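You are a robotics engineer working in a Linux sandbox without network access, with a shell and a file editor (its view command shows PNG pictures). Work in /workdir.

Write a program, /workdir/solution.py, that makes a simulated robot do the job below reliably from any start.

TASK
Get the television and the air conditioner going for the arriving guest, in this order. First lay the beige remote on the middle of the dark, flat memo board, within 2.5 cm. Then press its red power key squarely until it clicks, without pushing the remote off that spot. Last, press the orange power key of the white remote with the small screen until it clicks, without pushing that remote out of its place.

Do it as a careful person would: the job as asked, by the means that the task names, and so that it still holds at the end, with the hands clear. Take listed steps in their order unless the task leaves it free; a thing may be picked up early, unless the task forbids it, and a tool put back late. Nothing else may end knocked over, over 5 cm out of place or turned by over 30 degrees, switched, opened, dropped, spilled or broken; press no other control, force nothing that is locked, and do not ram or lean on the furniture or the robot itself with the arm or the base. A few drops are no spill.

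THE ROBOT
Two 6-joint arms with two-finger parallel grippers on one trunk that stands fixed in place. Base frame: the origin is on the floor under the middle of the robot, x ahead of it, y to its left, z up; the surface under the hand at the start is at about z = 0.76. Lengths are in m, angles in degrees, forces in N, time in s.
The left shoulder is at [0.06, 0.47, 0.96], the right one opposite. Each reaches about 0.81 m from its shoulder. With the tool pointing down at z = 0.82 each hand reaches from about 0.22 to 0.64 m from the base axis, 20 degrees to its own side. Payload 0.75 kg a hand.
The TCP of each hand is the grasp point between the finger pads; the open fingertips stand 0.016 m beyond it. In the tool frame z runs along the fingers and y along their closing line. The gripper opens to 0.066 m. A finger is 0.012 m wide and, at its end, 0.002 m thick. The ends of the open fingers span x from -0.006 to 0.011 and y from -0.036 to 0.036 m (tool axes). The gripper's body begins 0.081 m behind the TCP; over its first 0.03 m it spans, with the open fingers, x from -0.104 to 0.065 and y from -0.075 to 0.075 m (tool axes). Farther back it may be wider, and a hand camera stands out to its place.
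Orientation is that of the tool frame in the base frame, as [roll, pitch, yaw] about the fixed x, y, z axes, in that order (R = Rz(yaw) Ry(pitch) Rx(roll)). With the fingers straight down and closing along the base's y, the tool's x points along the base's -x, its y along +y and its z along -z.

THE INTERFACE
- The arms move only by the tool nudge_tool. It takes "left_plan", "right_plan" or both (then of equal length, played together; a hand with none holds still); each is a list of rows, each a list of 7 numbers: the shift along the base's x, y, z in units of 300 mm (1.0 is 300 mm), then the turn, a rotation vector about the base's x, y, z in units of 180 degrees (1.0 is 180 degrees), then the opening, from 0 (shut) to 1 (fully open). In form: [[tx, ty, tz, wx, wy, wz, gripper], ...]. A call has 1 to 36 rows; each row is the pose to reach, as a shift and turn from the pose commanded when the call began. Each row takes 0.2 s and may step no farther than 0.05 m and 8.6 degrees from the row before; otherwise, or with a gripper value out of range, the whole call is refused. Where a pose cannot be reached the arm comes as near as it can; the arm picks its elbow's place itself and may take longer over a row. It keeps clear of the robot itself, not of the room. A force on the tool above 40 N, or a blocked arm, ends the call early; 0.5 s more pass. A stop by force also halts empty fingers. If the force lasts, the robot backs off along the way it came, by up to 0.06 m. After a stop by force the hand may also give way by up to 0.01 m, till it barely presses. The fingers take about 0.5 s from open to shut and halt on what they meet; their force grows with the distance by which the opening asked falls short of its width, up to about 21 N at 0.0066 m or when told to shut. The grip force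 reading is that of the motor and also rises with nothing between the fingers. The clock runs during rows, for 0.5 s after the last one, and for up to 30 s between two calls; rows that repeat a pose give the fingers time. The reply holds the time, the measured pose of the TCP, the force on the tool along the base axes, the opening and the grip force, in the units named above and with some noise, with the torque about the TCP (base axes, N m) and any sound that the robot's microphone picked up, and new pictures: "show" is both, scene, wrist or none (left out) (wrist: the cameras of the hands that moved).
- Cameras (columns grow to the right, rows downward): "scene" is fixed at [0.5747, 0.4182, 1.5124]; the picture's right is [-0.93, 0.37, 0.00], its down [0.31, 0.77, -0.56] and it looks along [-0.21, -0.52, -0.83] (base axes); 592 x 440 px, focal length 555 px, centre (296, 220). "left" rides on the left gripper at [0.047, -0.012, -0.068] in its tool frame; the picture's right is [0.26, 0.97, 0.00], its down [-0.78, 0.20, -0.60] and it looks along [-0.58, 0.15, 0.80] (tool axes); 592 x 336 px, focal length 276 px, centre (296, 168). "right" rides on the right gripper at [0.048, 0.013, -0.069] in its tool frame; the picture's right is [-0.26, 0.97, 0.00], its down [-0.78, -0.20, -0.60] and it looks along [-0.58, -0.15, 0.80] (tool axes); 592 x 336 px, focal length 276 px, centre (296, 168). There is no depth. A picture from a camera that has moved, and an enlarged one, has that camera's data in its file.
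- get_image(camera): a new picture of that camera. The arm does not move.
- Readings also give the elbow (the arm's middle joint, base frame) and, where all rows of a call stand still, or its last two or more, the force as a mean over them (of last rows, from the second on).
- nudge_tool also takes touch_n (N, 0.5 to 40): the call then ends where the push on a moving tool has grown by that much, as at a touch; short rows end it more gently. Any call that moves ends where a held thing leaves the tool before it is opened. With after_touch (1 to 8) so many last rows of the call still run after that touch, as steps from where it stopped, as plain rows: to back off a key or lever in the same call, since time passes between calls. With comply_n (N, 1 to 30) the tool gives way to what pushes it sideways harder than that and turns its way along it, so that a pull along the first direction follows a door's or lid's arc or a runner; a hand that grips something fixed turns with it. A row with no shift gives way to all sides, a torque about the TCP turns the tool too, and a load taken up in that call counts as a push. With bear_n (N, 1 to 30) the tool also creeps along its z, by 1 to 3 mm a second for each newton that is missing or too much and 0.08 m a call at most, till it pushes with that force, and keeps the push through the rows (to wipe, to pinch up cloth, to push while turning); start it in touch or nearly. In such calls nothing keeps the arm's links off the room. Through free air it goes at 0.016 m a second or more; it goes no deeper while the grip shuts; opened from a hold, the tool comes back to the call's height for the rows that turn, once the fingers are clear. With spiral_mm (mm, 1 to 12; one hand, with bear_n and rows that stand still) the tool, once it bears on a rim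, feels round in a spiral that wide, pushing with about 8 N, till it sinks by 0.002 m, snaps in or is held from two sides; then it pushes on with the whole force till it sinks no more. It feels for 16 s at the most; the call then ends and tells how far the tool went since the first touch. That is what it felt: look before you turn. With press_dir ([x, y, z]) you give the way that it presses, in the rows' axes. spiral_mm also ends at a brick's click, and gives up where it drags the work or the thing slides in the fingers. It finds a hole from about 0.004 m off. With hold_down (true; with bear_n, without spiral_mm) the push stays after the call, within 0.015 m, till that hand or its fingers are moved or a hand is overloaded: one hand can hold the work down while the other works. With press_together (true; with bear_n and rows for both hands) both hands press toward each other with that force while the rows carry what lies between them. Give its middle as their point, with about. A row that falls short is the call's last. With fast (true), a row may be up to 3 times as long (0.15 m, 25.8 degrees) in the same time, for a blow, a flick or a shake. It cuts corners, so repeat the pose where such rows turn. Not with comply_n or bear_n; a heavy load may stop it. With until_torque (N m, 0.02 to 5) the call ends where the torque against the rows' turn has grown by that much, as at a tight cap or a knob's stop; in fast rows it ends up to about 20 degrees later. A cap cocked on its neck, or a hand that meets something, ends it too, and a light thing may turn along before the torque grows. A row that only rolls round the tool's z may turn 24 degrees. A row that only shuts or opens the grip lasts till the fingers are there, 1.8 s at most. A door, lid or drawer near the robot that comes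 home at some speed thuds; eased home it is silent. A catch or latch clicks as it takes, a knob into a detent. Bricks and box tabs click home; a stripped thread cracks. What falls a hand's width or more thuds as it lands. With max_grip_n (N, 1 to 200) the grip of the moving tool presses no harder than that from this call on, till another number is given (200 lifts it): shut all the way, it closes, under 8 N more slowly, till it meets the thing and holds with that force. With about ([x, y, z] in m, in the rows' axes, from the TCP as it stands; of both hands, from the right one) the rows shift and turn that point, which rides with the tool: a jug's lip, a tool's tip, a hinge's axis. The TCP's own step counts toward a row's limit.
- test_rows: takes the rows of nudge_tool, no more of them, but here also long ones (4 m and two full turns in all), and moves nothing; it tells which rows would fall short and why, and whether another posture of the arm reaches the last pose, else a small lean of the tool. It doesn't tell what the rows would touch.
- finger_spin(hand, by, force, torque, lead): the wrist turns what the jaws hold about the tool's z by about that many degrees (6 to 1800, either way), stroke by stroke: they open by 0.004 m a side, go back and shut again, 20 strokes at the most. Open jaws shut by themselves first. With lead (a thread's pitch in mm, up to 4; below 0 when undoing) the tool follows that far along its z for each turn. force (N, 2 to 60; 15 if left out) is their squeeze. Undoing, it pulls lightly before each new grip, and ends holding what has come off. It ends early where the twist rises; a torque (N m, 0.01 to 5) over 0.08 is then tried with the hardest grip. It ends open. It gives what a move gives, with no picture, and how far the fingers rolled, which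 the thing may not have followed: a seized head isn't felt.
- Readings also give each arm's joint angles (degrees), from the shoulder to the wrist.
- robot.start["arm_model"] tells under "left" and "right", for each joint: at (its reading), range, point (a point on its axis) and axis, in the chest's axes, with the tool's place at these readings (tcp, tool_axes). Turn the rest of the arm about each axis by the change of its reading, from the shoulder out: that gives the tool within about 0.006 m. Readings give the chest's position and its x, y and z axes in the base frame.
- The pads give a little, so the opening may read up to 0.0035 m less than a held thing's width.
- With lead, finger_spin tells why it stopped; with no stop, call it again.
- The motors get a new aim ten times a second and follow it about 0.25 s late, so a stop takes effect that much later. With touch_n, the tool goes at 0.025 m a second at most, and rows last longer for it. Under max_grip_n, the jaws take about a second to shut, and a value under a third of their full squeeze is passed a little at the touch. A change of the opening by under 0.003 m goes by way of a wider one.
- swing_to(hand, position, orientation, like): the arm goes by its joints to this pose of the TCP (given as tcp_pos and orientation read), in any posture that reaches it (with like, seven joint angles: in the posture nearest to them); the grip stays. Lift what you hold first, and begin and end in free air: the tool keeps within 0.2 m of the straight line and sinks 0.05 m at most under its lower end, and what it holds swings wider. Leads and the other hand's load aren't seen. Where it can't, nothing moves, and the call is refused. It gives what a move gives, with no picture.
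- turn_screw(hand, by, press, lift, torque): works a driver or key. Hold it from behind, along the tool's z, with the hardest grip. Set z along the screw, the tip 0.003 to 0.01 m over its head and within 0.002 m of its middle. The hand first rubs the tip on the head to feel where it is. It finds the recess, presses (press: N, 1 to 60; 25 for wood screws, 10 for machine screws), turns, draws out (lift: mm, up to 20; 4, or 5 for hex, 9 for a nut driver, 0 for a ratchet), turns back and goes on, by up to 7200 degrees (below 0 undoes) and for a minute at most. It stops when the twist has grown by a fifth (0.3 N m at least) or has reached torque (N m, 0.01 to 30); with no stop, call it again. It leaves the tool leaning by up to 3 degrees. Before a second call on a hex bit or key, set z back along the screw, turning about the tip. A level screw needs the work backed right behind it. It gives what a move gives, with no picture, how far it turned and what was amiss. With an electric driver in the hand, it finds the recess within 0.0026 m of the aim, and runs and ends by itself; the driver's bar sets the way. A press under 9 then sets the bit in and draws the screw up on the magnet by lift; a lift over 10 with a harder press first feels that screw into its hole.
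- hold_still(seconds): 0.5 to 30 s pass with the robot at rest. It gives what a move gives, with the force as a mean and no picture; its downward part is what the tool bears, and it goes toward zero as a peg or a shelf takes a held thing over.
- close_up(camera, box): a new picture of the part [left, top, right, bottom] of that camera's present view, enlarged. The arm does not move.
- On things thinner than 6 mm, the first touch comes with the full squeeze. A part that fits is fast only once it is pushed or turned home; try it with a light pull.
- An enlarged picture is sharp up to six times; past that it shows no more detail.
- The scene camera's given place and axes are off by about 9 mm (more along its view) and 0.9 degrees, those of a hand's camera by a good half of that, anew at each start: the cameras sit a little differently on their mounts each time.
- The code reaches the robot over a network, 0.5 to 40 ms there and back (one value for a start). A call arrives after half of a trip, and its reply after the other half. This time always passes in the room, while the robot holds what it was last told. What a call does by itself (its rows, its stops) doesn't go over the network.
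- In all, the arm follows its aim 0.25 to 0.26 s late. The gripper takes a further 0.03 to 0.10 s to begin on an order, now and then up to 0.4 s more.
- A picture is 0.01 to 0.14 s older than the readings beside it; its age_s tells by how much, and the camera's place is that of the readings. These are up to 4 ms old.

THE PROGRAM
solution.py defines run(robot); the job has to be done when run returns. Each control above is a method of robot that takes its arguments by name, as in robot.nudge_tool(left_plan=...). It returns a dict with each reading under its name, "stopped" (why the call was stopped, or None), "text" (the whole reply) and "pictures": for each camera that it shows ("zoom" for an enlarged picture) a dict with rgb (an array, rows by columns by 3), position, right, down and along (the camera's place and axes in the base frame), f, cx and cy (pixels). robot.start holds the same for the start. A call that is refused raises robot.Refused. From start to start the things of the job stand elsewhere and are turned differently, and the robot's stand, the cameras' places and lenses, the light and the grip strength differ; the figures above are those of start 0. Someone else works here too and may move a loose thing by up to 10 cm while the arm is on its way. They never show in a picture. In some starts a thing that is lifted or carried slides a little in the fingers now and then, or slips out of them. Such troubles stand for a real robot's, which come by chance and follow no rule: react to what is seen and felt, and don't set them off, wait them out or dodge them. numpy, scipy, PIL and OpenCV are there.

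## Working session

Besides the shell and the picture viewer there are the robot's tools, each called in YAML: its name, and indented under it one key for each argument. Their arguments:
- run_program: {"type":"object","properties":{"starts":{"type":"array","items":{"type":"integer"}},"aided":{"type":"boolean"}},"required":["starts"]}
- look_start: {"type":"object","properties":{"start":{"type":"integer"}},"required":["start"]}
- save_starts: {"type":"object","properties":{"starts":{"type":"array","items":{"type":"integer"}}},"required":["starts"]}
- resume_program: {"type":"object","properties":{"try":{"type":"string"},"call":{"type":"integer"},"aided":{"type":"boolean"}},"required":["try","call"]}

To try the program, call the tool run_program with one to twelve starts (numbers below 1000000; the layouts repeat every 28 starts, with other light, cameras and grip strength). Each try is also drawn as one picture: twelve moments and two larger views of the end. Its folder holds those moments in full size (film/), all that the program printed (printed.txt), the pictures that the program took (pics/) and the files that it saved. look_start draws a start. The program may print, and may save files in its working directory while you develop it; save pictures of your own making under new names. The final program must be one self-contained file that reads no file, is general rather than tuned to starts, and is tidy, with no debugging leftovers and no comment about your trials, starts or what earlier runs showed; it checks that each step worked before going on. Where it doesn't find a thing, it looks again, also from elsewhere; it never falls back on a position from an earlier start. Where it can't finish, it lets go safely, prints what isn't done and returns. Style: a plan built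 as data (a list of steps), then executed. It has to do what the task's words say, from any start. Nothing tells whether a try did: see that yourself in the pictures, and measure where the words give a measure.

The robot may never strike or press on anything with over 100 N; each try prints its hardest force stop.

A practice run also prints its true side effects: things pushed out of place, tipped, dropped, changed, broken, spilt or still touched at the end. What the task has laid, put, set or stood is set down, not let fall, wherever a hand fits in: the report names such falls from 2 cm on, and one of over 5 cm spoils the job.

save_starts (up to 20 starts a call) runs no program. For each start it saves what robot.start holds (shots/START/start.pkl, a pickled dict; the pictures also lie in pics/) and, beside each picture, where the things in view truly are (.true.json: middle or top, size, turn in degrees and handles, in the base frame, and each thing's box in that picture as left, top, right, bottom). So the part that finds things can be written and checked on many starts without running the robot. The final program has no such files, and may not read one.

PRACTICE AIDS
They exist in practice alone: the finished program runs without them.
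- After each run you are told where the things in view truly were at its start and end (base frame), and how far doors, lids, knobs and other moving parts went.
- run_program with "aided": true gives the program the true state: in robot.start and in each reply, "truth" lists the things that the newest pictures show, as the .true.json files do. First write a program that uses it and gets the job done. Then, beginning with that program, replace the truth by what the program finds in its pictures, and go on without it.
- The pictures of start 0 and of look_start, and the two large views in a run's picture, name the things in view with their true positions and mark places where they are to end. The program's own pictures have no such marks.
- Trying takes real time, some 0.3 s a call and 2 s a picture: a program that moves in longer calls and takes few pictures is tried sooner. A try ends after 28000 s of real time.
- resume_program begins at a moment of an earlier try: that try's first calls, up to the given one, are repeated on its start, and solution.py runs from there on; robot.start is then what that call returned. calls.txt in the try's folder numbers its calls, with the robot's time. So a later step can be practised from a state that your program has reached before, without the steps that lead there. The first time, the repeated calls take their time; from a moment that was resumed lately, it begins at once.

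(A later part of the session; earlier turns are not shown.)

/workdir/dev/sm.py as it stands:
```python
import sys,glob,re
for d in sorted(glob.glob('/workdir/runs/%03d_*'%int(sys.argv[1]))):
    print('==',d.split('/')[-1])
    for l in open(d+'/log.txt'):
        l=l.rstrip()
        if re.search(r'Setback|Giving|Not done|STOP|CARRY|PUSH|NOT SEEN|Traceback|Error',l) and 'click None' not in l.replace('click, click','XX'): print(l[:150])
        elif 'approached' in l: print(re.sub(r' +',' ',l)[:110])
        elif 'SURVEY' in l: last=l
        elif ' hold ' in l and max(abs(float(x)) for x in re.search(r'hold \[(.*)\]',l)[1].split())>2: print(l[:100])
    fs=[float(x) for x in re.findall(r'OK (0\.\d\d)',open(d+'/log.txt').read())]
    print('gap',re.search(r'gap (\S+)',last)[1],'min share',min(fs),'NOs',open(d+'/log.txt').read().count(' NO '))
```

run_program:
  starts: [56,57,58,59,60,61,62,63,64,65]
  aided: true

```text
start 56: the program ran to its end; ended at 293 s after 152 calls; force stops 0; side effects: none; picture: runs/025_start56/film.png
truly, at the start (base frame, m): TV remote middle [0.542, -0.139, 0.768], turned 90.0 degrees; memo board middle [0.561, 0.012, 0.764], turned -174.0 degrees; TV power key middle [0.605, -0.15, 0.776], slid to -0.0 (shut 0.0, open 0.002); air conditioner power key middle [0.513, 0.213, 0.778], slid to -0.0 (shut 0.0, open 0.002); air conditioner remote middle [0.483, 0.204, 0.769], turned 89.0 degrees; lid middle [0.35, 0.22, 0.931], turned 70.0 degrees; lid middle [0.345, 0.29, 0.931], turned 85.0 degrees; night light middle [0.315, 0.06, 0.835], turned 90.0 degrees; water bottle middle [0.35, 0.22, 0.847], turned 70.0 degrees; TV remote key 0 middle [0.506, -0.139, 0.776], slid to -0.0 (shut 0.0, open 0.002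); lid middle [0.35, 0.36, 0.931], turned 100.0 degrees; TV remote key 9 middle [0.523, -0.151, 0.776], slid to -0.0 (shut 0.0, open 0.002); TV remote key 8 middle [0.523, -0.139, 0.776], slid to -0.0 (shut 0.0, open 0.002); TV remote key 7 middle [0.523, -0.128, 0.776], slid to -0.0 (shut 0.0, open 0.002); water bottle middle [0.345, 0.29, 0.847], turned 85.0 degrees; TV remote key 5 middle [0.54, -0.139, 0.776], slid to -0.0 (shut 0.0, open 0.002)
truly, at the end (base frame, m): TV remote middle [0.562, 0.01, 0.775], turned -134.0 degrees; memo board middle [0.561, 0.012, 0.764], turned -174.0 degrees; TV power key middle [0.524, 0.061, 0.784], slid to -0.0 (shut 0.0, open 0.002); air conditioner power key middle [0.513, 0.213, 0.778], slid to -0.0 (shut 0.0, open 0.002); air conditioner remote middle [0.483, 0.204, 0.769], turned 89.0 degrees; lid middle [0.35, 0.36, 0.931], turned 100.0 degrees; lid middle [0.345, 0.29, 0.931], turned 85.0 degrees; water bottle middle [0.345, 0.43, 0.847], turned 115.0 degrees; water bottle middle [0.35, 0.36, 0.847], turned 100.0 degrees; lid middle [0.35, 0.22, 0.931], turned 70.0 degrees; water bottle middle [0.345, 0.29, 0.847], turned 85.0 degrees; water bottle middle [0.35, 0.22, 0.847], turned 70.0 degrees; wooden tray middle [0.46, -0.415, 0.791], turned 90.0 degrees
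truly, parts that move: TV power key slides from 0 (shut) to 2 (open) mm: -0 at the start, -0 to 1.5 on the way, -0 at the end; air conditioner power key slides from 0 (shut) to 2 (open) mm: -0 at the start, -0 to 1.5 on the way, -0 at the end; TV remote key 0 slides from 0 (shut) to 2 (open) mm: -0 at the start, -0 to -0 on the way, -0 at the end; TV remote key 9 slides from 0 (shut) to 2 (open) mm: -0 at the start, -0 to -0 on the way, -0 at the end; TV remote key 8 slides from 0 (shut) to 2 (open) mm: -0 at the start, -0 to -0 on the way, -0 at the end; TV remote key 7 slides from 0 (shut) to 2 (open) mm: -0 at the start, -0 to -0 on the way, -0 at the end; TV remote key 5 slides from 0 (shut) to 2 (open) mm: -0 at the start, -0 to -0 on the way, -0 at the end; cooler key slides from 0 (shut) to 2 (open) mm: -0 at the start, -0 to -0 on the way, -0 at the end
Done: the beige remote lies on the memo board and both power keys have clicked.

start 57: the program ran to its end; ended at 439 s after 232 calls; force stops 0; side effects: none; picture: runs/025_start57/film.png
truly, at the start (base frame, m): TV remote middle [0.627, -0.203, 0.768], turned 90.0 degrees; memo board middle [0.578, -0.064, 0.764], turned -66.0 degrees; air conditioner power key middle [0.473, 0.075, 0.778], slid to -0.0 (shut 0.0, open 0.002); air conditioner remote middle [0.5, 0.09, 0.769], turned -78.0 degrees; lid middle [0.35, 0.12, 0.931], turned 70.0 degrees; lid middle [0.345, 0.19, 0.931], turned 85.0 degrees; water bottle middle [0.35, 0.12, 0.847], turned 70.0 degrees; night light middle [0.315, -0.04, 0.835], turned 90.0 degrees; lid middle [0.35, 0.26, 0.931], turned 100.0 degrees; water bottle middle [0.345, 0.19, 0.847], turned 85.0 degrees; display light key middle [0.452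, 0.07, 0.778], slid to -0.0 (shut 0.0, open 0.002); sleep key middle [0.448, 0.089, 0.778], slid to -0.0 (shut 0.0, open 0.002); mode key middle [0.469, 0.093, 0.778], slid to -0.0 (shut 0.0, open 0.002); water bottle middle [0.35, 0.26, 0.847], turned 100.0 degrees; swing key middle [0.491, 0.078, 0.778], slid to -0.0 (shut 0.0, open 0.002); fan speed key middle [0.487, 0.097, 0.778], slid to -0.0 (shut 0.0, open 0.002)
truly, at the end (base frame, m): TV remote middle [0.591, -0.058, 0.775], turned -56.0 degrees; memo board middle [0.578, -0.064, 0.764], turned -66.0 degrees; TV power key middle [0.532, -0.085, 0.784], slid to -0.0 (shut 0.0, open 0.002); air conditioner power key middle [0.474, 0.074, 0.778], slid to -0.0 (shut 0.0, open 0.002); air conditioner remote middle [0.501, 0.089, 0.769], turned -78.0 degrees; lid middle [0.35, 0.26, 0.931], turned 100.0 degrees; water bottle middle [0.345, 0.33, 0.847], turned 115.0 degrees; lid middle [0.345, 0.19, 0.931], turned 85.0 degrees; water bottle middle [0.35, 0.26, 0.847], turned 100.0 degrees; water bottle middle [0.345, 0.19, 0.847], turned 85.0 degrees; wooden tray middle [0.46, -0.515, 0.791], turned 90.0 degrees; lid middle [0.35, 0.12, 0.931], turned 70.0 degrees
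truly, parts that move: air conditioner power key slides from 0 (shut) to 2 (open) mm: -0 at the start, -0 to 1.5 on the way, -0 at the end; display light key slides from 0 (shut) to 2 (open) mm: -0 at the start, -0 to -0 on the way, -0 at the end; sleep key slides from 0 (shut) to 2 (open) mm: -0 at the start, -0 to -0 on the way, -0 at the end; mode key slides from 0 (shut) to 2 (open) mm: -0 at the start, -0 to -0 on the way, -0 at the end; swing key slides from 0 (shut) to 2 (open) mm: -0 at the start, -0 to -0 on the way, -0 at the end; fan speed key slides from 0 (shut) to 2 (open) mm: -0 at the start, -0 to -0 on the way, -0 at the end; TV power key slides from 0 (shut) to 2 (open) mm: -0 at the start, -0 to 1.5 on the way, -0 at the end; TV remote key 0 slides from 0 (shut) to 2 (open) mm: -0 at the start, -0 to -0 on the way, -0 at the end
Setback: the beige remote doesn't sit in the hand as it should
Done: the beige remote lies on the memo board and both power keys have clicked.

start 58: the program ran to its end; ended at 433 s after 214 calls; force stops 0; side effects: none; picture: runs/025_start58/film.png
truly, at the start (base frame, m): TV remote middle [0.614, -0.207, 0.768], turned 90.0 degrees; memo board middle [0.54, -0.062, 0.764], turned 112.0 degrees; air conditioner power key middle [0.585, 0.075, 0.778], slid to -0.0 (shut 0.0, open 0.002); air conditioner remote middle [0.612, 0.091, 0.769], turned -76.0 degrees; lid middle [0.35, 0.17, 0.931], turned 70.0 degrees; lid middle [0.345, 0.24, 0.931], turned 85.0 degrees; water bottle middle [0.35, 0.17, 0.847], turned 70.0 degrees; night light middle [0.315, 0.01, 0.835], turned 90.0 degrees; lid middle [0.35, 0.31, 0.931], turned 100.0 degrees; water bottle middle [0.345, 0.24, 0.847],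 turned 85.0 degrees; water bottle middle [0.35, 0.31, 0.847], turned 100.0 degrees; water bottle middle [0.345, 0.38, 0.847], turned 115.0 degrees; sleep key middle [0.56, 0.088, 0.778], slid to -0.0 (shut 0.0, open 0.002); display light key middle [0.565, 0.07, 0.778], slid to -0.0 (shut 0.0, open 0.002); mode key middle [0.581, 0.093, 0.778], slid to -0.0 (shut 0.0, open 0.002); fan speed key middle [0.599, 0.098, 0.778], slid to -0.0 (shut 0.0, open 0.002)
truly, at the end (base frame, m): TV remote middle [0.541, -0.061, 0.775], turned -58.0 degrees; memo board middle [0.54, -0.062, 0.764], turned 112.0 degrees; TV power key middle [0.482, -0.086, 0.784], slid to -0.0 (shut 0.0, open 0.002); air conditioner power key middle [0.586, 0.075, 0.778], slid to -0.0 (shut 0.0, open 0.002); air conditioner remote middle [0.613, 0.091, 0.769], turned -76.0 degrees; lid middle [0.35, 0.31, 0.931], turned 100.0 degrees; lid middle [0.345, 0.24, 0.931], turned 85.0 degrees; water bottle middle [0.35, 0.31, 0.847], turned 100.0 degrees; lid middle [0.35, 0.17, 0.931], turned 70.0 degrees; water bottle middle [0.345, 0.24, 0.847], turned 85.0 degrees; wooden tray middle [0.46, -0.465, 0.791], turned 90.0 degrees; water bottle middle [0.35, 0.17, 0.847], turned 70.0 degrees
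truly, parts that move: air conditioner power key slides from 0 (shut) to 2 (open) mm: -0 at the start, -0 to 1.5 on the way, -0 at the end; sleep key slides from 0 (shut) to 2 (open) mm: -0 at the start, -0 to -0 on the way, -0 at the end; display light key slides from 0 (shut) to 2 (open) mm: -0 at the start, -0 to -0 on the way, -0 at the end; mode key slides from 0 (shut) to 2 (open) mm: -0 at the start, -0 to -0 on the way, -0 at the end; fan speed key slides from 0 (shut) to 2 (open) mm: -0 at the start, -0 to -0 on the way, -0 at the end; TV power key slides from 0 (shut) to 2 (open) mm: -0 at the start, -0 to 1.5 on the way, -0 at the end; TV remote key 0 slides from 0 (shut) to 2 (open) mm: -0 at the start, -0 to -0 on the way, -0 at the end; TV remote key 7 slides from 0 (shut) to 2 (open) mm: -0 at the start, -0 to -0 on the way, -0 at the end
Setback: the right arm was stopped: stopped in row 9 (right hand): the held thing left the tool; the commanded pose is now the measured one
Setback: the right arm was stopped: stopped in row 4 (right hand): the held thing left the tool; the commanded pose is now the measured one
Done: the beige remote lies on the memo board and both power keys have clicked.

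start 59: the program ran to its end; ended at 223 s after 110 calls; force stops 0; side effects: none; picture: runs/025_start59/film.png
truly, at the start (base frame, m): TV remote middle [0.442, -0.185, 0.768], turned 90.0 degrees; memo board middle [0.424, -0.035, 0.764], turned 179.0 degrees; TV power key middle [0.505, -0.196, 0.776], slid to -0.0 (shut 0.0, open 0.002); air conditioner power key middle [0.543, 0.091, 0.778], slid to -0.0 (shut 0.0, open 0.002); air conditioner remote middle [0.573, 0.081, 0.769], turned -125.0 degrees; lid middle [0.35, 0.17, 0.931], turned 70.0 degrees; night light middle [0.315, 0.01, 0.835], turned 90.0 degrees; lid middle [0.345, 0.24, 0.931], turned 85.0 degrees; water bottle middle [0.35, 0.17, 0.847], turned 70.0 degrees; water bottle middle [0.345, 0.24, 0.847], turned 85.0 degrees; lid middle [0.35, 0.31, 0.931], turned 100.0 degrees; TV remote key 9 middle [0.423, -0.197, 0.776], slid to -0.0 (shut 0.0, open 0.002); TV remote key 6 middle [0.44, -0.197, 0.776], slid to -0.0 (shut 0.0, open 0.002); TV remote key 3 middle [0.457, -0.197, 0.776], slid to -0.0 (shut 0.0, open 0.002); TV remote key 8 middle [0.423, -0.185, 0.776], slid to -0.0 (shut 0.0, open 0.002); TV remote key 0 middle [0.406, -0.185, 0.776], slid to -0.0 (shut 0.0, open 0.002)
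truly, at the end (base frame, m): TV remote middle [0.424, -0.037, 0.775], turned 10.0 degrees; memo board middle [0.424, -0.035, 0.764], turned 179.0 degrees; TV power key middle [0.424, -0.101, 0.784], slid to -0.0 (shut 0.0, open 0.002); air conditioner power key middle [0.543, 0.091, 0.778], slid to -0.0 (shut 0.0, open 0.002); air conditioner remote middle [0.573, 0.081, 0.769], turned -125.0 degrees; lid middle [0.35, 0.31, 0.931], turned 100.0 degrees; lid middle [0.345, 0.24, 0.931], turned 85.0 degrees; water bottle middle [0.35, 0.31, 0.847], turned 100.0 degrees; lid middle [0.35, 0.17, 0.931], turned 70.0 degrees; water bottle middle [0.345, 0.24, 0.847], turned 85.0 degrees; wooden tray middle [0.46, -0.465, 0.791], turned 90.0 degrees; water bottle middle [0.35, 0.17, 0.847], turned 70.0 degrees
truly, parts that move: TV power key slides from 0 (shut) to 2 (open) mm: -0 at the start, -0 to 1.5 on the way, -0 at the end; air conditioner power key slides from 0 (shut) to 2 (open) mm: -0 at the start, -0 to 1.5 on the way, -0 at the end; TV remote key 9 slides from 0 (shut) to 2 (open) mm: -0 at the start, -0 to -0 on the way, -0 at the end; TV remote key 6 slides from 0 (shut) to 2 (open) mm: -0 at the start, -0 to -0 on the way, -0 at the end; TV remote key 3 slides from 0 (shut) to 2 (open) mm: -0 at the start, -0 to -0 on the way, -0 at the end; TV remote key 8 slides from 0 (shut) to 2 (open) mm: -0 at the start, -0 to -0 on the way, -0 at the end; TV remote key 0 slides from 0 (shut) to 2 (open) mm: -0 at the start, -0 to -0 on the way, -0 at the end; display light key slides from 0 (shut) to 2 (open) mm: -0 at the start, -0 to -0 on the way, -0 at the end
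Done: the beige remote lies on the memo board and both power keys have clicked.

start 60: the program ran to its end; ended at 208 s after 108 calls; force stops 0; side effects: none; picture: runs/025_start60/film.png
truly, at the start (base frame, m): TV remote middle [0.595, -0.106, 0.768], turned 90.0 degrees; memo board middle [0.462, 0.011, 0.764], turned -111.0 degrees; TV power key middle [0.658, -0.117, 0.776], slid to -0.0 (shut 0.0, open 0.002); air conditioner power key middle [0.563, 0.174, 0.778], slid to -0.0 (shut 0.0, open 0.002); air conditioner remote middle [0.532, 0.168, 0.769], turned 84.0 degrees; lid middle [0.35, 0.22, 0.931], turned 70.0 degrees; lid middle [0.345, 0.29, 0.931], turned 85.0 degrees; night light middle [0.315, 0.06, 0.835], turned 90.0 degrees; water bottle middle [0.35, 0.22, 0.847], turned 70.0 degrees; lid middle [0.35, 0.36, 0.931], turned 100.0 degrees; water bottle middle [0.345, 0.29, 0.847], turned 85.0 degrees; water bottle middle [0.35, 0.36, 0.847], turned 100.0 degrees; cooler key middle [0.523, 0.159, 0.778], slid to -0.0 (shut 0.0, open 0.002); warmer key middle [0.525, 0.178, 0.778], slid to -0.0 (shut 0.0, open 0.002); fan speed key middle [0.542, 0.157, 0.778], slid to -0.0 (shut 0.0, open 0.002); swing key middle [0.544, 0.176, 0.778], slid to -0.0 (shut 0.0, open 0.002)
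truly, at the end (base frame, m): TV remote middle [0.465, 0.01, 0.775], turned 129.0 degrees; memo board middle [0.462, 0.011, 0.764], turned -111.0 degrees; TV power key middle [0.52, 0.042, 0.784], slid to -0.0 (shut 0.0, open 0.002); air conditioner power key middle [0.563, 0.174, 0.778], slid to -0.0 (shut 0.0, open 0.002); air conditioner remote middle [0.532, 0.168, 0.769], turned 84.0 degrees; lid middle [0.345, 0.29, 0.931], turned 85.0 degrees; water bottle middle [0.35, 0.36, 0.847], turned 100.0 degrees; lid middle [0.35, 0.22, 0.931], turned 70.0 degrees; water bottle middle [0.345, 0.29, 0.847], turned 85.0 degrees; water bottle middle [0.35, 0.22, 0.847], turned 70.0 degrees; wooden tray middle [0.46, -0.415, 0.791], turned 90.0 degrees
truly, parts that move: TV power key slides from 0 (shut) to 2 (open) mm: -0 at the start, -0 to 1.5 on the way, -0 at the end; air conditioner power key slides from 0 (shut) to 2 (open) mm: -0 at the start, -0 to 1.5 on the way, -0 at the end; cooler key slides from 0 (shut) to 2 (open) mm: -0 at the start, -0 to -0 on the way, -0 at the end; warmer key slides from 0 (shut) to 2 (open) mm: -0 at the start, -0 to -0 on the way, -0 at the end; fan speed key slides from 0 (shut) to 2 (open) mm: -0 at the start, -0 to -0 on the way, -0 at the end; swing key slides from 0 (shut) to 2 (open) mm: -0 at the start, -0 to -0 on the way, -0 at the end; last channel key slides from 0 (shut) to 2 (open) mm: -0 at the start, -0 to -0 on the way, -0 at the end; channel down key slides from 0 (shut) to 2 (open) mm: -0 at the start, -0 to -0 on the way, -0 at the end
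Done: the beige remote lies on the memo board and both power keys have clicked.

start 61: the program ran to its end; ended at 209 s after 113 calls; force stops 0; side effects: none; picture: runs/025_start61/film.png
truly, at the start (base frame, m): TV remote middle [0.6, -0.193, 0.768], turned 90.0 degrees; memo board middle [0.516, -0.063, 0.764], turned 114.0 degrees; air conditioner power key middle [0.53, 0.083, 0.778], slid to -0.0 (shut 0.0, open 0.002); air conditioner remote middle [0.499, 0.076, 0.769], turned 85.0 degrees; lid middle [0.4, 0.17, 0.931], turned 70.0 degrees; lid middle [0.395, 0.24, 0.931], turned 85.0 degrees; water bottle middle [0.4, 0.17, 0.847], turned 70.0 degrees; night light middle [0.365, 0.01, 0.835], turned 90.0 degrees; water bottle middle [0.395, 0.24, 0.847], turned 85.0 degrees; lid middle [0.4, 0.31, 0.931], turned 100.0 degrees; water bottle middle [0.4, 0.31, 0.847], turned 100.0 degrees; warmer key middle [0.492, 0.086, 0.778], slid to -0.0 (shut 0.0, open 0.002); cooler key middle [0.49, 0.067, 0.778], slid to -0.0 (shut 0.0, open 0.002); swing key middle [0.511, 0.085, 0.778], slid to -0.0 (shut 0.0, open 0.002); fan speed key middle [0.509, 0.066, 0.778], slid to -0.0 (shut 0.0, open 0.002); mode key middle [0.528, 0.064, 0.778], slid to -0.0 (shut 0.0, open 0.002)
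truly, at the end (base frame, m): TV remote middle [0.516, -0.062, 0.775], turned 76.0 degrees; memo board middle [0.516, -0.063, 0.764], turned 114.0 degrees; TV power key middle [0.575, -0.087, 0.784], slid to -0.0 (shut 0.0, open 0.002); air conditioner power key middle [0.53, 0.083, 0.778], slid to -0.0 (shut 0.0, open 0.002); air conditioner remote middle [0.499, 0.076, 0.769], turned 85.0 degrees; lid middle [0.4, 0.31, 0.931], turned 100.0 degrees; water bottle middle [0.395, 0.38, 0.847], turned 115.0 degrees; lid middle [0.395, 0.24, 0.931], turned 85.0 degrees; water bottle middle [0.4, 0.31, 0.847], turned 100.0 degrees; lid middle [0.4, 0.17, 0.931], turned 70.0 degrees; water bottle middle [0.395, 0.24, 0.847], turned 85.0 degrees; water bottle middle [0.4, 0.17, 0.847], turned 70.0 degrees
truly, parts that move: air conditioner power key slides from 0 (shut) to 2 (open) mm: -0 at the start, -0 to 1.5 on the way, -0 at the end; warmer key slides from 0 (shut) to 2 (open) mm: -0 at the start, -0 to -0 on the way, -0 at the end; cooler key slides from 0 (shut) to 2 (open) mm: -0 at the start, -0 to -0 on the way, -0 at the end; swing key slides from 0 (shut) to 2 (open) mm: -0 at the start, -0 to -0 on the way, -0 at the end; fan speed key slides from 0 (shut) to 2 (open) mm: -0 at the start, -0 to -0 on the way, -0 at the end; mode key slides from 0 (shut) to 2 (open) mm: -0 at the start, -0 to -0 on the way, -0 at the end; TV power key slides from 0 (shut) to 2 (open) mm: -0 at the start, -0 to -0 on the way, -0 at the end; TV remote key 0 slides from 0 (shut) to 2 (open) mm: -0 at the start, -0 to -0 on the way, -0 at the end
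Done: the beige remote lies on the memo board and both power keys have clicked.

start 62: the program ran to its end; ended at 278 s after 151 calls; force stops 0; side effects: none; picture: runs/025_start62/film.png
truly, at the start (base frame, m): TV remote middle [0.523, -0.131, 0.768], turned 90.0 degrees; memo board middle [0.515, -0.003, 0.764], turned -110.0 degrees; TV power key middle [0.586, -0.142, 0.776], slid to -0.0 (shut 0.0, open 0.002); air conditioner power key middle [0.489, 0.115, 0.778], slid to -0.0 (shut 0.0, open 0.002); air conditioner remote middle [0.517, 0.129, 0.769], turned -82.0 degrees; lid middle [0.4, 0.22, 0.931], turned 70.0 degrees; night light middle [0.365, 0.06, 0.835], turned 90.0 degrees; lid middle [0.395, 0.29, 0.931], turned 85.0 degrees; water bottle middle [0.4, 0.22, 0.847], turned 70.0 degrees; display light key middle [0.468, 0.112, 0.778], slid to -0.0 (shut 0.0, open 0.002); sleep key middle [0.465, 0.131, 0.778], slid to -0.0 (shut 0.0, open 0.002); water bottle middle [0.395, 0.29, 0.847], turned 85.0 degrees; mode key middle [0.486, 0.134, 0.778], slid to -0.0 (shut 0.0, open 0.002); lid middle [0.4, 0.36, 0.931], turned 100.0 degrees; swing key middle [0.507, 0.118, 0.778], slid to -0.0 (shut 0.0, open 0.002); fan speed key middle [0.505, 0.137, 0.778], slid to -0.0 (shut 0.0, open 0.002)
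truly, at the end (base frame, m): TV remote middle [0.517, -0.003, 0.775], turned -49.0 degrees; memo board middle [0.515, -0.003, 0.764], turned -110.0 degrees; TV power key middle [0.462, -0.036, 0.784], slid to -0.0 (shut 0.0, open 0.002); air conditioner power key middle [0.49, 0.115, 0.778], slid to -0.0 (shut 0.0, open 0.002); air conditioner remote middle [0.518, 0.129, 0.769], turned -82.0 degrees; lid middle [0.4, 0.36, 0.931], turned 100.0 degrees; lid middle [0.395, 0.29, 0.931], turned 85.0 degrees; water bottle middle [0.395, 0.43, 0.847], turned 115.0 degrees; water bottle middle [0.4, 0.36, 0.847], turned 100.0 degrees; lid middle [0.4, 0.22, 0.931], turned 70.0 degrees; water bottle middle [0.395, 0.29, 0.847], turned 85.0 degrees; water bottle middle [0.4, 0.22, 0.847], turned 70.0 degrees
truly, parts that move: TV power key slides from 0 (shut) to 2 (open) mm: -0 at the start, -0 to 1.5 on the way, -0 at the end; air conditioner power key slides from 0 (shut) to 2 (open) mm: -0 at the start, -0 to 1.5 on the way, -0 at the end; display light key slides from 0 (shut) to 2 (open) mm: -0 at the start, -0 to -0 on the way, -0 at the end; sleep key slides from 0 (shut) to 2 (open) mm: -0 at the start, -0 to -0 on the way, -0 at the end; mode key slides from 0 (shut) to 2 (open) mm: -0 at the start, -0 to -0 on the way, -0 at the end; swing key slides from 0 (shut) to 2 (open) mm: -0 at the start, -0 to -0 on the way, -0 at the end; fan speed key slides from 0 (shut) to 2 (open) mm: -0 at the start, -0 to -0 on the way, -0 at the end; TV remote key 0 slides from 0 (shut) to 2 (open) mm: -0 at the start, -0 to -0 on the way, -0 at the end
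Done: the beige remote lies on the memo board and both power keys have clicked.

start 63: the program ran to its end; ended at 212 s after 105 calls; force stops 0; side effects: none; picture: runs/025_start63/film.png
truly, at the start (base frame, m): TV remote middle [0.606, -0.095, 0.768], turned 90.0 degrees; memo board middle [0.466, 0.052, 0.764], turned 16.0 degrees; air conditioner power key middle [0.573, 0.207, 0.778], slid to -0.0 (shut 0.0, open 0.002); air conditioner remote middle [0.542, 0.205, 0.769], turned 76.0 degrees; lid middle [0.4, 0.27, 0.931], turned 70.0 degrees; night light middle [0.365, 0.11, 0.835], turned 90.0 degrees; lid middle [0.395, 0.34, 0.931], turned 85.0 degrees; water bottle middle [0.4, 0.27, 0.847], turned 70.0 degrees; water bottle middle [0.395, 0.34, 0.847], turned 85.0 degrees; lid middle [0.4, 0.41, 0.931], turned 100.0 degrees; cooler key middle [0.532, 0.198, 0.778], slid to -0.0 (shut 0.0, open 0.002); warmer key middle [0.536, 0.216, 0.778], slid to -0.0 (shut 0.0, open 0.002); water bottle middle [0.4, 0.41, 0.847], turned 100.0 degrees; fan speed key middle [0.55, 0.193, 0.778], slid to -0.0 (shut 0.0, open 0.002); swing key middle [0.555, 0.212, 0.778], slid to -0.0 (shut 0.0, open 0.002); mode key middle [0.569, 0.189, 0.778], slid to -0.0 (shut 0.0, open 0.002)
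truly, at the end (base frame, m): TV remote middle [0.47, 0.052, 0.775], turned 174.0 degrees; memo board middle [0.466, 0.052, 0.764], turned 16.0 degrees; TV power key middle [0.487, 0.114, 0.784], slid to -0.0 (shut 0.0, open 0.002); air conditioner power key middle [0.574, 0.207, 0.778], slid to -0.0 (shut 0.0, open 0.002); air conditioner remote middle [0.543, 0.205, 0.769], turned 76.0 degrees; lid middle [0.395, 0.48, 0.931], turned 115.0 degrees; lid middle [0.4, 0.41, 0.931], turned 100.0 degrees; lid middle [0.395, 0.34, 0.931], turned 85.0 degrees; lid middle [0.4, 0.27, 0.931], turned 70.0 degrees; water bottle middle [0.395, 0.48, 0.847], turned 115.0 degrees; lid middle [0.405, 0.59, 0.867], turned 90.0 degrees; water bottle middle [0.4, 0.41, 0.847], turned 100.0 degrees; water bottle middle [0.395, 0.34, 0.847], turned 85.0 degrees; tea tin middle [0.405, 0.59, 0.816], turned 90.0 degrees; water bottle middle [0.4, 0.27, 0.847], turned 70.0 degrees
truly, parts that move: air conditioner power key slides from 0 (shut) to 2 (open) mm: -0 at the start, -0 to 1.5 on the way, -0 at the end; cooler key slides from 0 (shut) to 2 (open) mm: -0 at the start, -0 to -0 on the way, -0 at the end; warmer key slides from 0 (shut) to 2 (open) mm: -0 at the start, -0 to -0 on the way, -0 at the end; fan speed key slides from 0 (shut) to 2 (open) mm: -0 at the start, -0 to -0 on the way, -0 at the end; swing key slides from 0 (shut) to 2 (open) mm: -0 at the start, -0 to -0 on the way, -0 at the end; mode key slides from 0 (shut) to 2 (open) mm: -0 at the start, -0 to -0 on the way, -0 at the end; TV power key slides from 0 (shut) to 2 (open) mm: -0 at the start, -0 to 1.5 on the way, -0 at the end; TV remote key 0 slides from 0 (shut) to 2 (open) mm: -0 at the start, -0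 to -0 on the way, -0 at the end
Done: the beige remote lies on the memo board and both power keys have clicked.

start 64: the program ran to its end; ended at 393 s after 208 calls; force stops 0; side effects: none; picture: runs/025_start64/film.png
truly, at the start (base frame, m): TV remote middle [0.598, -0.217, 0.768], turned 90.0 degrees; memo board middle [0.636, -0.098, 0.764], turned 77.0 degrees; TV power key middle [0.661, -0.228, 0.776], slid to -0.0 (shut 0.0, open 0.002); air conditioner power key middle [0.544, 0.055, 0.778], slid to -0.0 (shut 0.0, open 0.002); air conditioner remote middle [0.514, 0.046, 0.769], turned 90.0 degrees; lid middle [0.35, 0.12, 0.931], turned 70.0 degrees; lid middle [0.345, 0.19, 0.931], turned 85.0 degrees; water bottle middle [0.35, 0.12, 0.847], turned 70.0 degrees; water bottle middle [0.345, 0.19, 0.847], turned 85.0 degrees; lid middle [0.35, 0.26, 0.931], turned 100.0 degrees; night light middle [0.315, -0.04, 0.835], turned 90.0 degrees; water bottle middle [0.35, 0.26, 0.847], turned 100.0 degrees; lid middle [0.345, 0.33, 0.931], turned 115.0 degrees; warmer key middle [0.506, 0.056, 0.778], slid to -0.0 (shut 0.0, open 0.002); cooler key middle [0.506, 0.037, 0.778], slid to -0.0 (shut 0.0, open 0.002); swing key middle [0.525, 0.055, 0.778], slid to -0.0 (shut 0.0, open 0.002)
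truly, at the end (base frame, m): TV remote middle [0.722, -0.137, 0.775], turned -54.0 degrees; memo board middle [0.72, -0.139, 0.764], turned 76.0 degrees; TV power key middle [0.664, -0.166, 0.784], slid to -0.0 (shut 0.0, open 0.002); air conditioner power key middle [0.545, 0.055, 0.778], slid to -0.0 (shut 0.0, open 0.002); air conditioner remote middle [0.515, 0.045, 0.769], turned 90.0 degrees; lid middle [0.345, 0.33, 0.931], turned 115.0 degrees; lid middle [0.355, 0.44, 0.867], turned 90.0 degrees; lid middle [0.35, 0.26, 0.931], turned 100.0 degrees; tea tin middle [0.355, 0.44, 0.816], turned 90.0 degrees; water bottle middle [0.345, 0.33, 0.847], turned 115.0 degrees; lid middle [0.345, 0.19, 0.931], turned 85.0 degrees; water bottle middle [0.35, 0.26, 0.847], turned 100.0 degrees; mug middle [0.42, 0.57, 0.807], turned 60.0 degrees; water bottle middle [0.345, 0.19, 0.847], turned 85.0 degrees; lid middle [0.35, 0.12, 0.931], turned 70.0 degrees; wooden tray middle [0.46, -0.515, 0.791], turned 90.0 degrees
truly, parts that move: TV power key slides from 0 (shut) to 2 (open) mm: -0 at the start, -0 to 1.5 on the way, -0 at the end; air conditioner power key slides from 0 (shut) to 2 (open) mm: -0 at the start, -0 to 1.5 on the way, -0 at the end; warmer key slides from 0 (shut) to 2 (open) mm: -0 at the start, -0 to -0 on the way, -0 at the end; cooler key slides from 0 (shut) to 2 (open) mm: -0 at the start, -0 to -0 on the way, -0 at the end; swing key slides from 0 (shut) to 2 (open) mm: -0 at the start, -0 to -0 on the way, -0 at the end; TV remote key 7 slides from 0 (shut) to 2 (open) mm: -0 at the start, -0 to -0 on the way, -0 at the end; TV remote key 4 slides from 0 (shut) to 2 (open) mm: -0 at the start, -0 to -0 on the way, -0 at the end; TV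 remote key 1 slides from 0 (shut) to 2 (open) mm: -0 at the start, -0 to -0 on the way, -0 at the end
Done: the beige remote lies on the memo board and both power keys have clicked.

start 65: the program ran to its end; ended at 282 s after 148 calls; force stops 0; side effects: none; picture: runs/025_start65/film.png
truly, at the start (base frame, m): TV remote middle [0.597, -0.104, 0.768], turned 90.0 degrees; memo board middle [0.532, -0.004, 0.764], turned 91.0 degrees; TV power key middle [0.66, -0.115, 0.776], slid to -0.0 (shut 0.0, open 0.002); air conditioner power key middle [0.599, 0.123, 0.778], slid to -0.0 (shut 0.0, open 0.002); air conditioner remote middle [0.568, 0.125, 0.769], turned 69.0 degrees; lid middle [0.35, 0.22, 0.931], turned 70.0 degrees; lid middle [0.345, 0.29, 0.931], turned 85.0 degrees; night light middle [0.315, 0.06, 0.835], turned 90.0 degrees; water bottle middle [0.35, 0.22, 0.847], turned 70.0 degrees; lid middle [0.35, 0.36, 0.931], turned 100.0 degrees; water bottle middle [0.345, 0.29, 0.847], turned 85.0 degrees; water bottle middle [0.35, 0.36, 0.847], turned 100.0 degrees; cooler key middle [0.557, 0.119, 0.778], slid to -0.0 (shut 0.0, open 0.002); warmer key middle [0.564, 0.137, 0.778], slid to -0.0 (shut 0.0, open 0.002); fan speed key middle [0.575, 0.112, 0.778], slid to -0.0 (shut 0.0, open 0.002); swing key middle [0.582, 0.13, 0.778], slid to -0.0 (shut 0.0, open 0.002)
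truly, at the end (base frame, m): TV remote middle [0.527, -0.001, 0.775], turned -49.0 degrees; memo board middle [0.532, -0.004, 0.764], turned 91.0 degrees; TV power key middle [0.472, -0.034, 0.784], slid to -0.0 (shut 0.0, open 0.002); air conditioner power key middle [0.601, 0.122, 0.778], slid to -0.0 (shut 0.0, open 0.002); air conditioner remote middle [0.569, 0.124, 0.769], turned 69.0 degrees; lid middle [0.345, 0.29, 0.931], turned 85.0 degrees; water bottle middle [0.35, 0.36, 0.847], turned 100.0 degrees; lid middle [0.35, 0.22, 0.931], turned 70.0 degrees; water bottle middle [0.345, 0.29, 0.847], turned 85.0 degrees; water bottle middle [0.35, 0.22, 0.847], turned 70.0 degrees; wooden tray middle [0.46, -0.415, 0.791], turned 90.0 degrees; plain slipper middle [0.499, 0.39, 0.775]
truly, parts that move: TV power key slides from 0 (shut) to 2 (open) mm: -0 at the start, -0 to 1.5 on the way, -0 at the end; air conditioner power key slides from 0 (shut) to 2 (open) mm: -0 at the start, -0 to 1.5 on the way, -0 at the end; cooler key slides from 0 (shut) to 2 (open) mm: -0 at the start, -0 to -0 on the way, -0 at the end; warmer key slides from 0 (shut) to 2 (open) mm: -0 at the start, -0 to -0 on the way, -0 at the end; fan speed key slides from 0 (shut) to 2 (open) mm: -0 at the start, -0 to -0 on the way, -0 at the end; swing key slides from 0 (shut) to 2 (open) mm: -0 at the start, -0 to -0 on the way, -0 at the end; TV remote key 0 slides from 0 (shut) to 2 (open) mm: -0 at the start, -0 to -0 on the way, -0 at the end; TV remote key 8 slides from 0 (shut) to 2 (open) mm: -0 at the start, -0 to -0 on the way, -0 at the end
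Done: the beige remote lies on the memo board and both power keys have clicked.
```

```bash
cd /workdir; python3 dev/sm.py 25 | cut -c1-130 | sed 's/joints.*//' | grep -v " hold "
```

```text
== 025_start56
[21 52] CARRY 4s right cost 32 along 0 lean 10 roll 0 -> [460. -60.] yaw 100 lift 26 last False
[29 81] approached right beige remote slant 10 roll 0 
[68 134] CARRY 3s left cost 15 along 10 lean 30 roll 0 -> [571.1  -0.1] yaw 136 lift 26 last True
[76 160] approached left beige remote slant 30 roll 0 
[118 225] approached left beige remote slant 18 roll -15 
[139 261] approached left white remote slant 18 roll 15 
gap 1.9 min share 0.85 NOs 0
== 025_start57
[22 46] CARRY 5s right cost 26 along 0 lean 20 roll 0 -> [ 500. -220.] yaw -40 lift 26 last False
[30 75] approached right beige remote slant 20 roll 0 
[65 120] CARRY 3s right cost 15 along -0 lean 25 roll 0 -> [570.7 -73.2] yaw -147 lift 26 last True
[73 145] approached right beige remote slant 25 roll 0 
[102 187] >> Setback: the beige remote doesn't sit in the hand as it should
[123 235] approached right beige remote slant 18 roll 15 
[147 282] CARRY 4s right cost 10 along 10 lean 25 roll 0 -> [570.7 -73.1] yaw -147 lift 26 last True
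[155 305] approached right beige remote slant 25 roll 0 
[208 393] approached left white remote slant 18 roll -15 
gap 7.2 min share 0.85 NOs 22
== 025_start58
[21 52] CARRY 4s right cost 37 along -10 lean 16 roll -6 -> [ 460. -180.] yaw 0 lift 26 last False
[29 86] approached right beige remote slant 16 roll -6 
[63 130] CARRY 4s right cost 12 along -0 lean 20 roll 0 -> [543.7 -53.7] yaw -146 lift 26 last True
[72 160] approached right beige remote slant 20 roll 0 
[89 183]    HEARD/STOP None stopped in row 9 (right hand): the held thing left the tool; the commanded pose is now the measured on
[91 187] >> Setback: the right arm was stopped: stopped in row 9 (right hand): the held thing left the tool; the commanded pose is
[98 195] CARRY 3s right cost 10 along -0 lean 20 roll 0 -> [543.6 -53.7] yaw -146 lift 26 last True
[106 226] approached right beige remote slant 20 roll 0 
[119 242]    HEARD/STOP None stopped in row 4 (right hand): the held thing left the tool; the commanded pose is now the measured o
[121 245] >> Setback: the right arm was stopped: stopped in row 4 (right hand): the held thing left the tool; the commanded pose i
[129 255] CARRY 4s right cost 10 along 20 lean 15 roll 0 -> [543.6 -53.7] yaw -146 lift 26 last True
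[137 288] approached right beige remote slant 15 roll 0 
[180 359] approached right beige remote slant 18 roll -15 
[200 400] approached left white remote slant 23 roll 15 
gap 1.1 min share 0.62 NOs 0
== 025_start59
[22 54] CARRY 5s right cost 8 along -0 lean 10 roll 0 -> [419.  -31.4] yaw -82 lift 26 last True
[31 86] approached right beige remote slant 10 roll 0 
[76 157] approached right beige remote slant 18 roll 15 
[97 197] approached left white remote slant 18 roll 15 
gap 1.7 min share 0.67 NOs 0
== 025_start60
[21 46] CARRY 3s right cost 16 along -10 lean 25 roll 0 -> [467.9  14.9] yaw 40 lift 26 last True
[29 74] approached right beige remote slant 25 roll 0 
[73 144] approached left beige remote slant 18 roll 15 
[95 183] approached left white remote slant 18 roll 15 
gap 2.8 min share 0.85 NOs 0
== 025_start61
[21 45] CARRY 1s right cost 14 along -10 lean 20 roll 0 -> [541.7 -47.5] yaw -16 lift 26 last True
[29 71] approached right beige remote slant 20 roll 0 
[79 147] approached right beige remote slant 18 roll 15 
[100 185] approached left white remote slant 18 roll 15 
gap 1.1 min share 0.84 NOs 0
== 025_start62
[22 48] CARRY 1s right cost 28 along 0 lean 10 roll 0 -> [ 440. -120.] yaw -40 lift 26 last False
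[30 73] approached right beige remote slant 10 roll 0 
[64 118] CARRY 1s right cost 16 along 10 lean 25 roll 0 -> [493.8 -11.7] yaw -140 lift 26 last True
[73 144] approached right beige remote slant 25 roll 0 
[117 215] approached right beige remote slant 18 roll 15 
[137 253] approached left white remote slant 18 roll -15 
gap 2.6 min share 0.88 NOs 0
== 025_start63
[21 51] CARRY 3s right cost 18 along -20 lean 30 roll 0 -> [476.6  53.5] yaw 86 lift 26 last True
[29 83] approached right beige remote slant 30 roll 0 
[47 106]   NOT SEEN memo board
[73 153] approached left beige remote slant 18 roll -15 
[92 188] approached left white remote slant 18 roll -15 
gap 4.5 min share 0.75 NOs 1
== 025_start64
[21 46] CARRY 5s right cost 33 along -10 lean 10 roll 0 -> [ 520. -180.] yaw -60 lift 26 last False
[29 76] approached right beige remote slant 10 roll 0 
[81 159] CARRY 5s right cost 77 along -0 lean 0 roll 0 -> [ 520. -180.] yaw -160 lift 26 last False
[90 188] approached right beige remote slant 0 roll 0 
[124 237] CARRY 4s right cost 61 along 40 lean 37 roll -12 -> [ 727.7 -140.1] yaw -143 lift 26 last True
[131 263] approached right beige remote slant 37 roll -12 
[175 331] approached right beige remote slant 31 roll -21 
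[195 368] approached left white remote slant 20 roll -15 
gap 1.9 min share 0.81 NOs 0
== 025_start65
[21 45] CARRY 2s right cost 34 along -10 lean 25 roll 0 -> [ 420. -100.] yaw -40 lift 26 last False
[29 73] approached right beige remote slant 25 roll 0 
[63 118] CARRY 3s right cost 14 along 10 lean 25 roll 0 -> [524.6  -1.9] yaw -140 lift 26 last True
[72 145] approached right beige remote slant 25 roll 0 
[115 220] approached right beige remote slant 18 roll 15 
[135 258] approached left white remote slant 20 roll 15 
gap 5.5 min share 0.8 NOs 0
```

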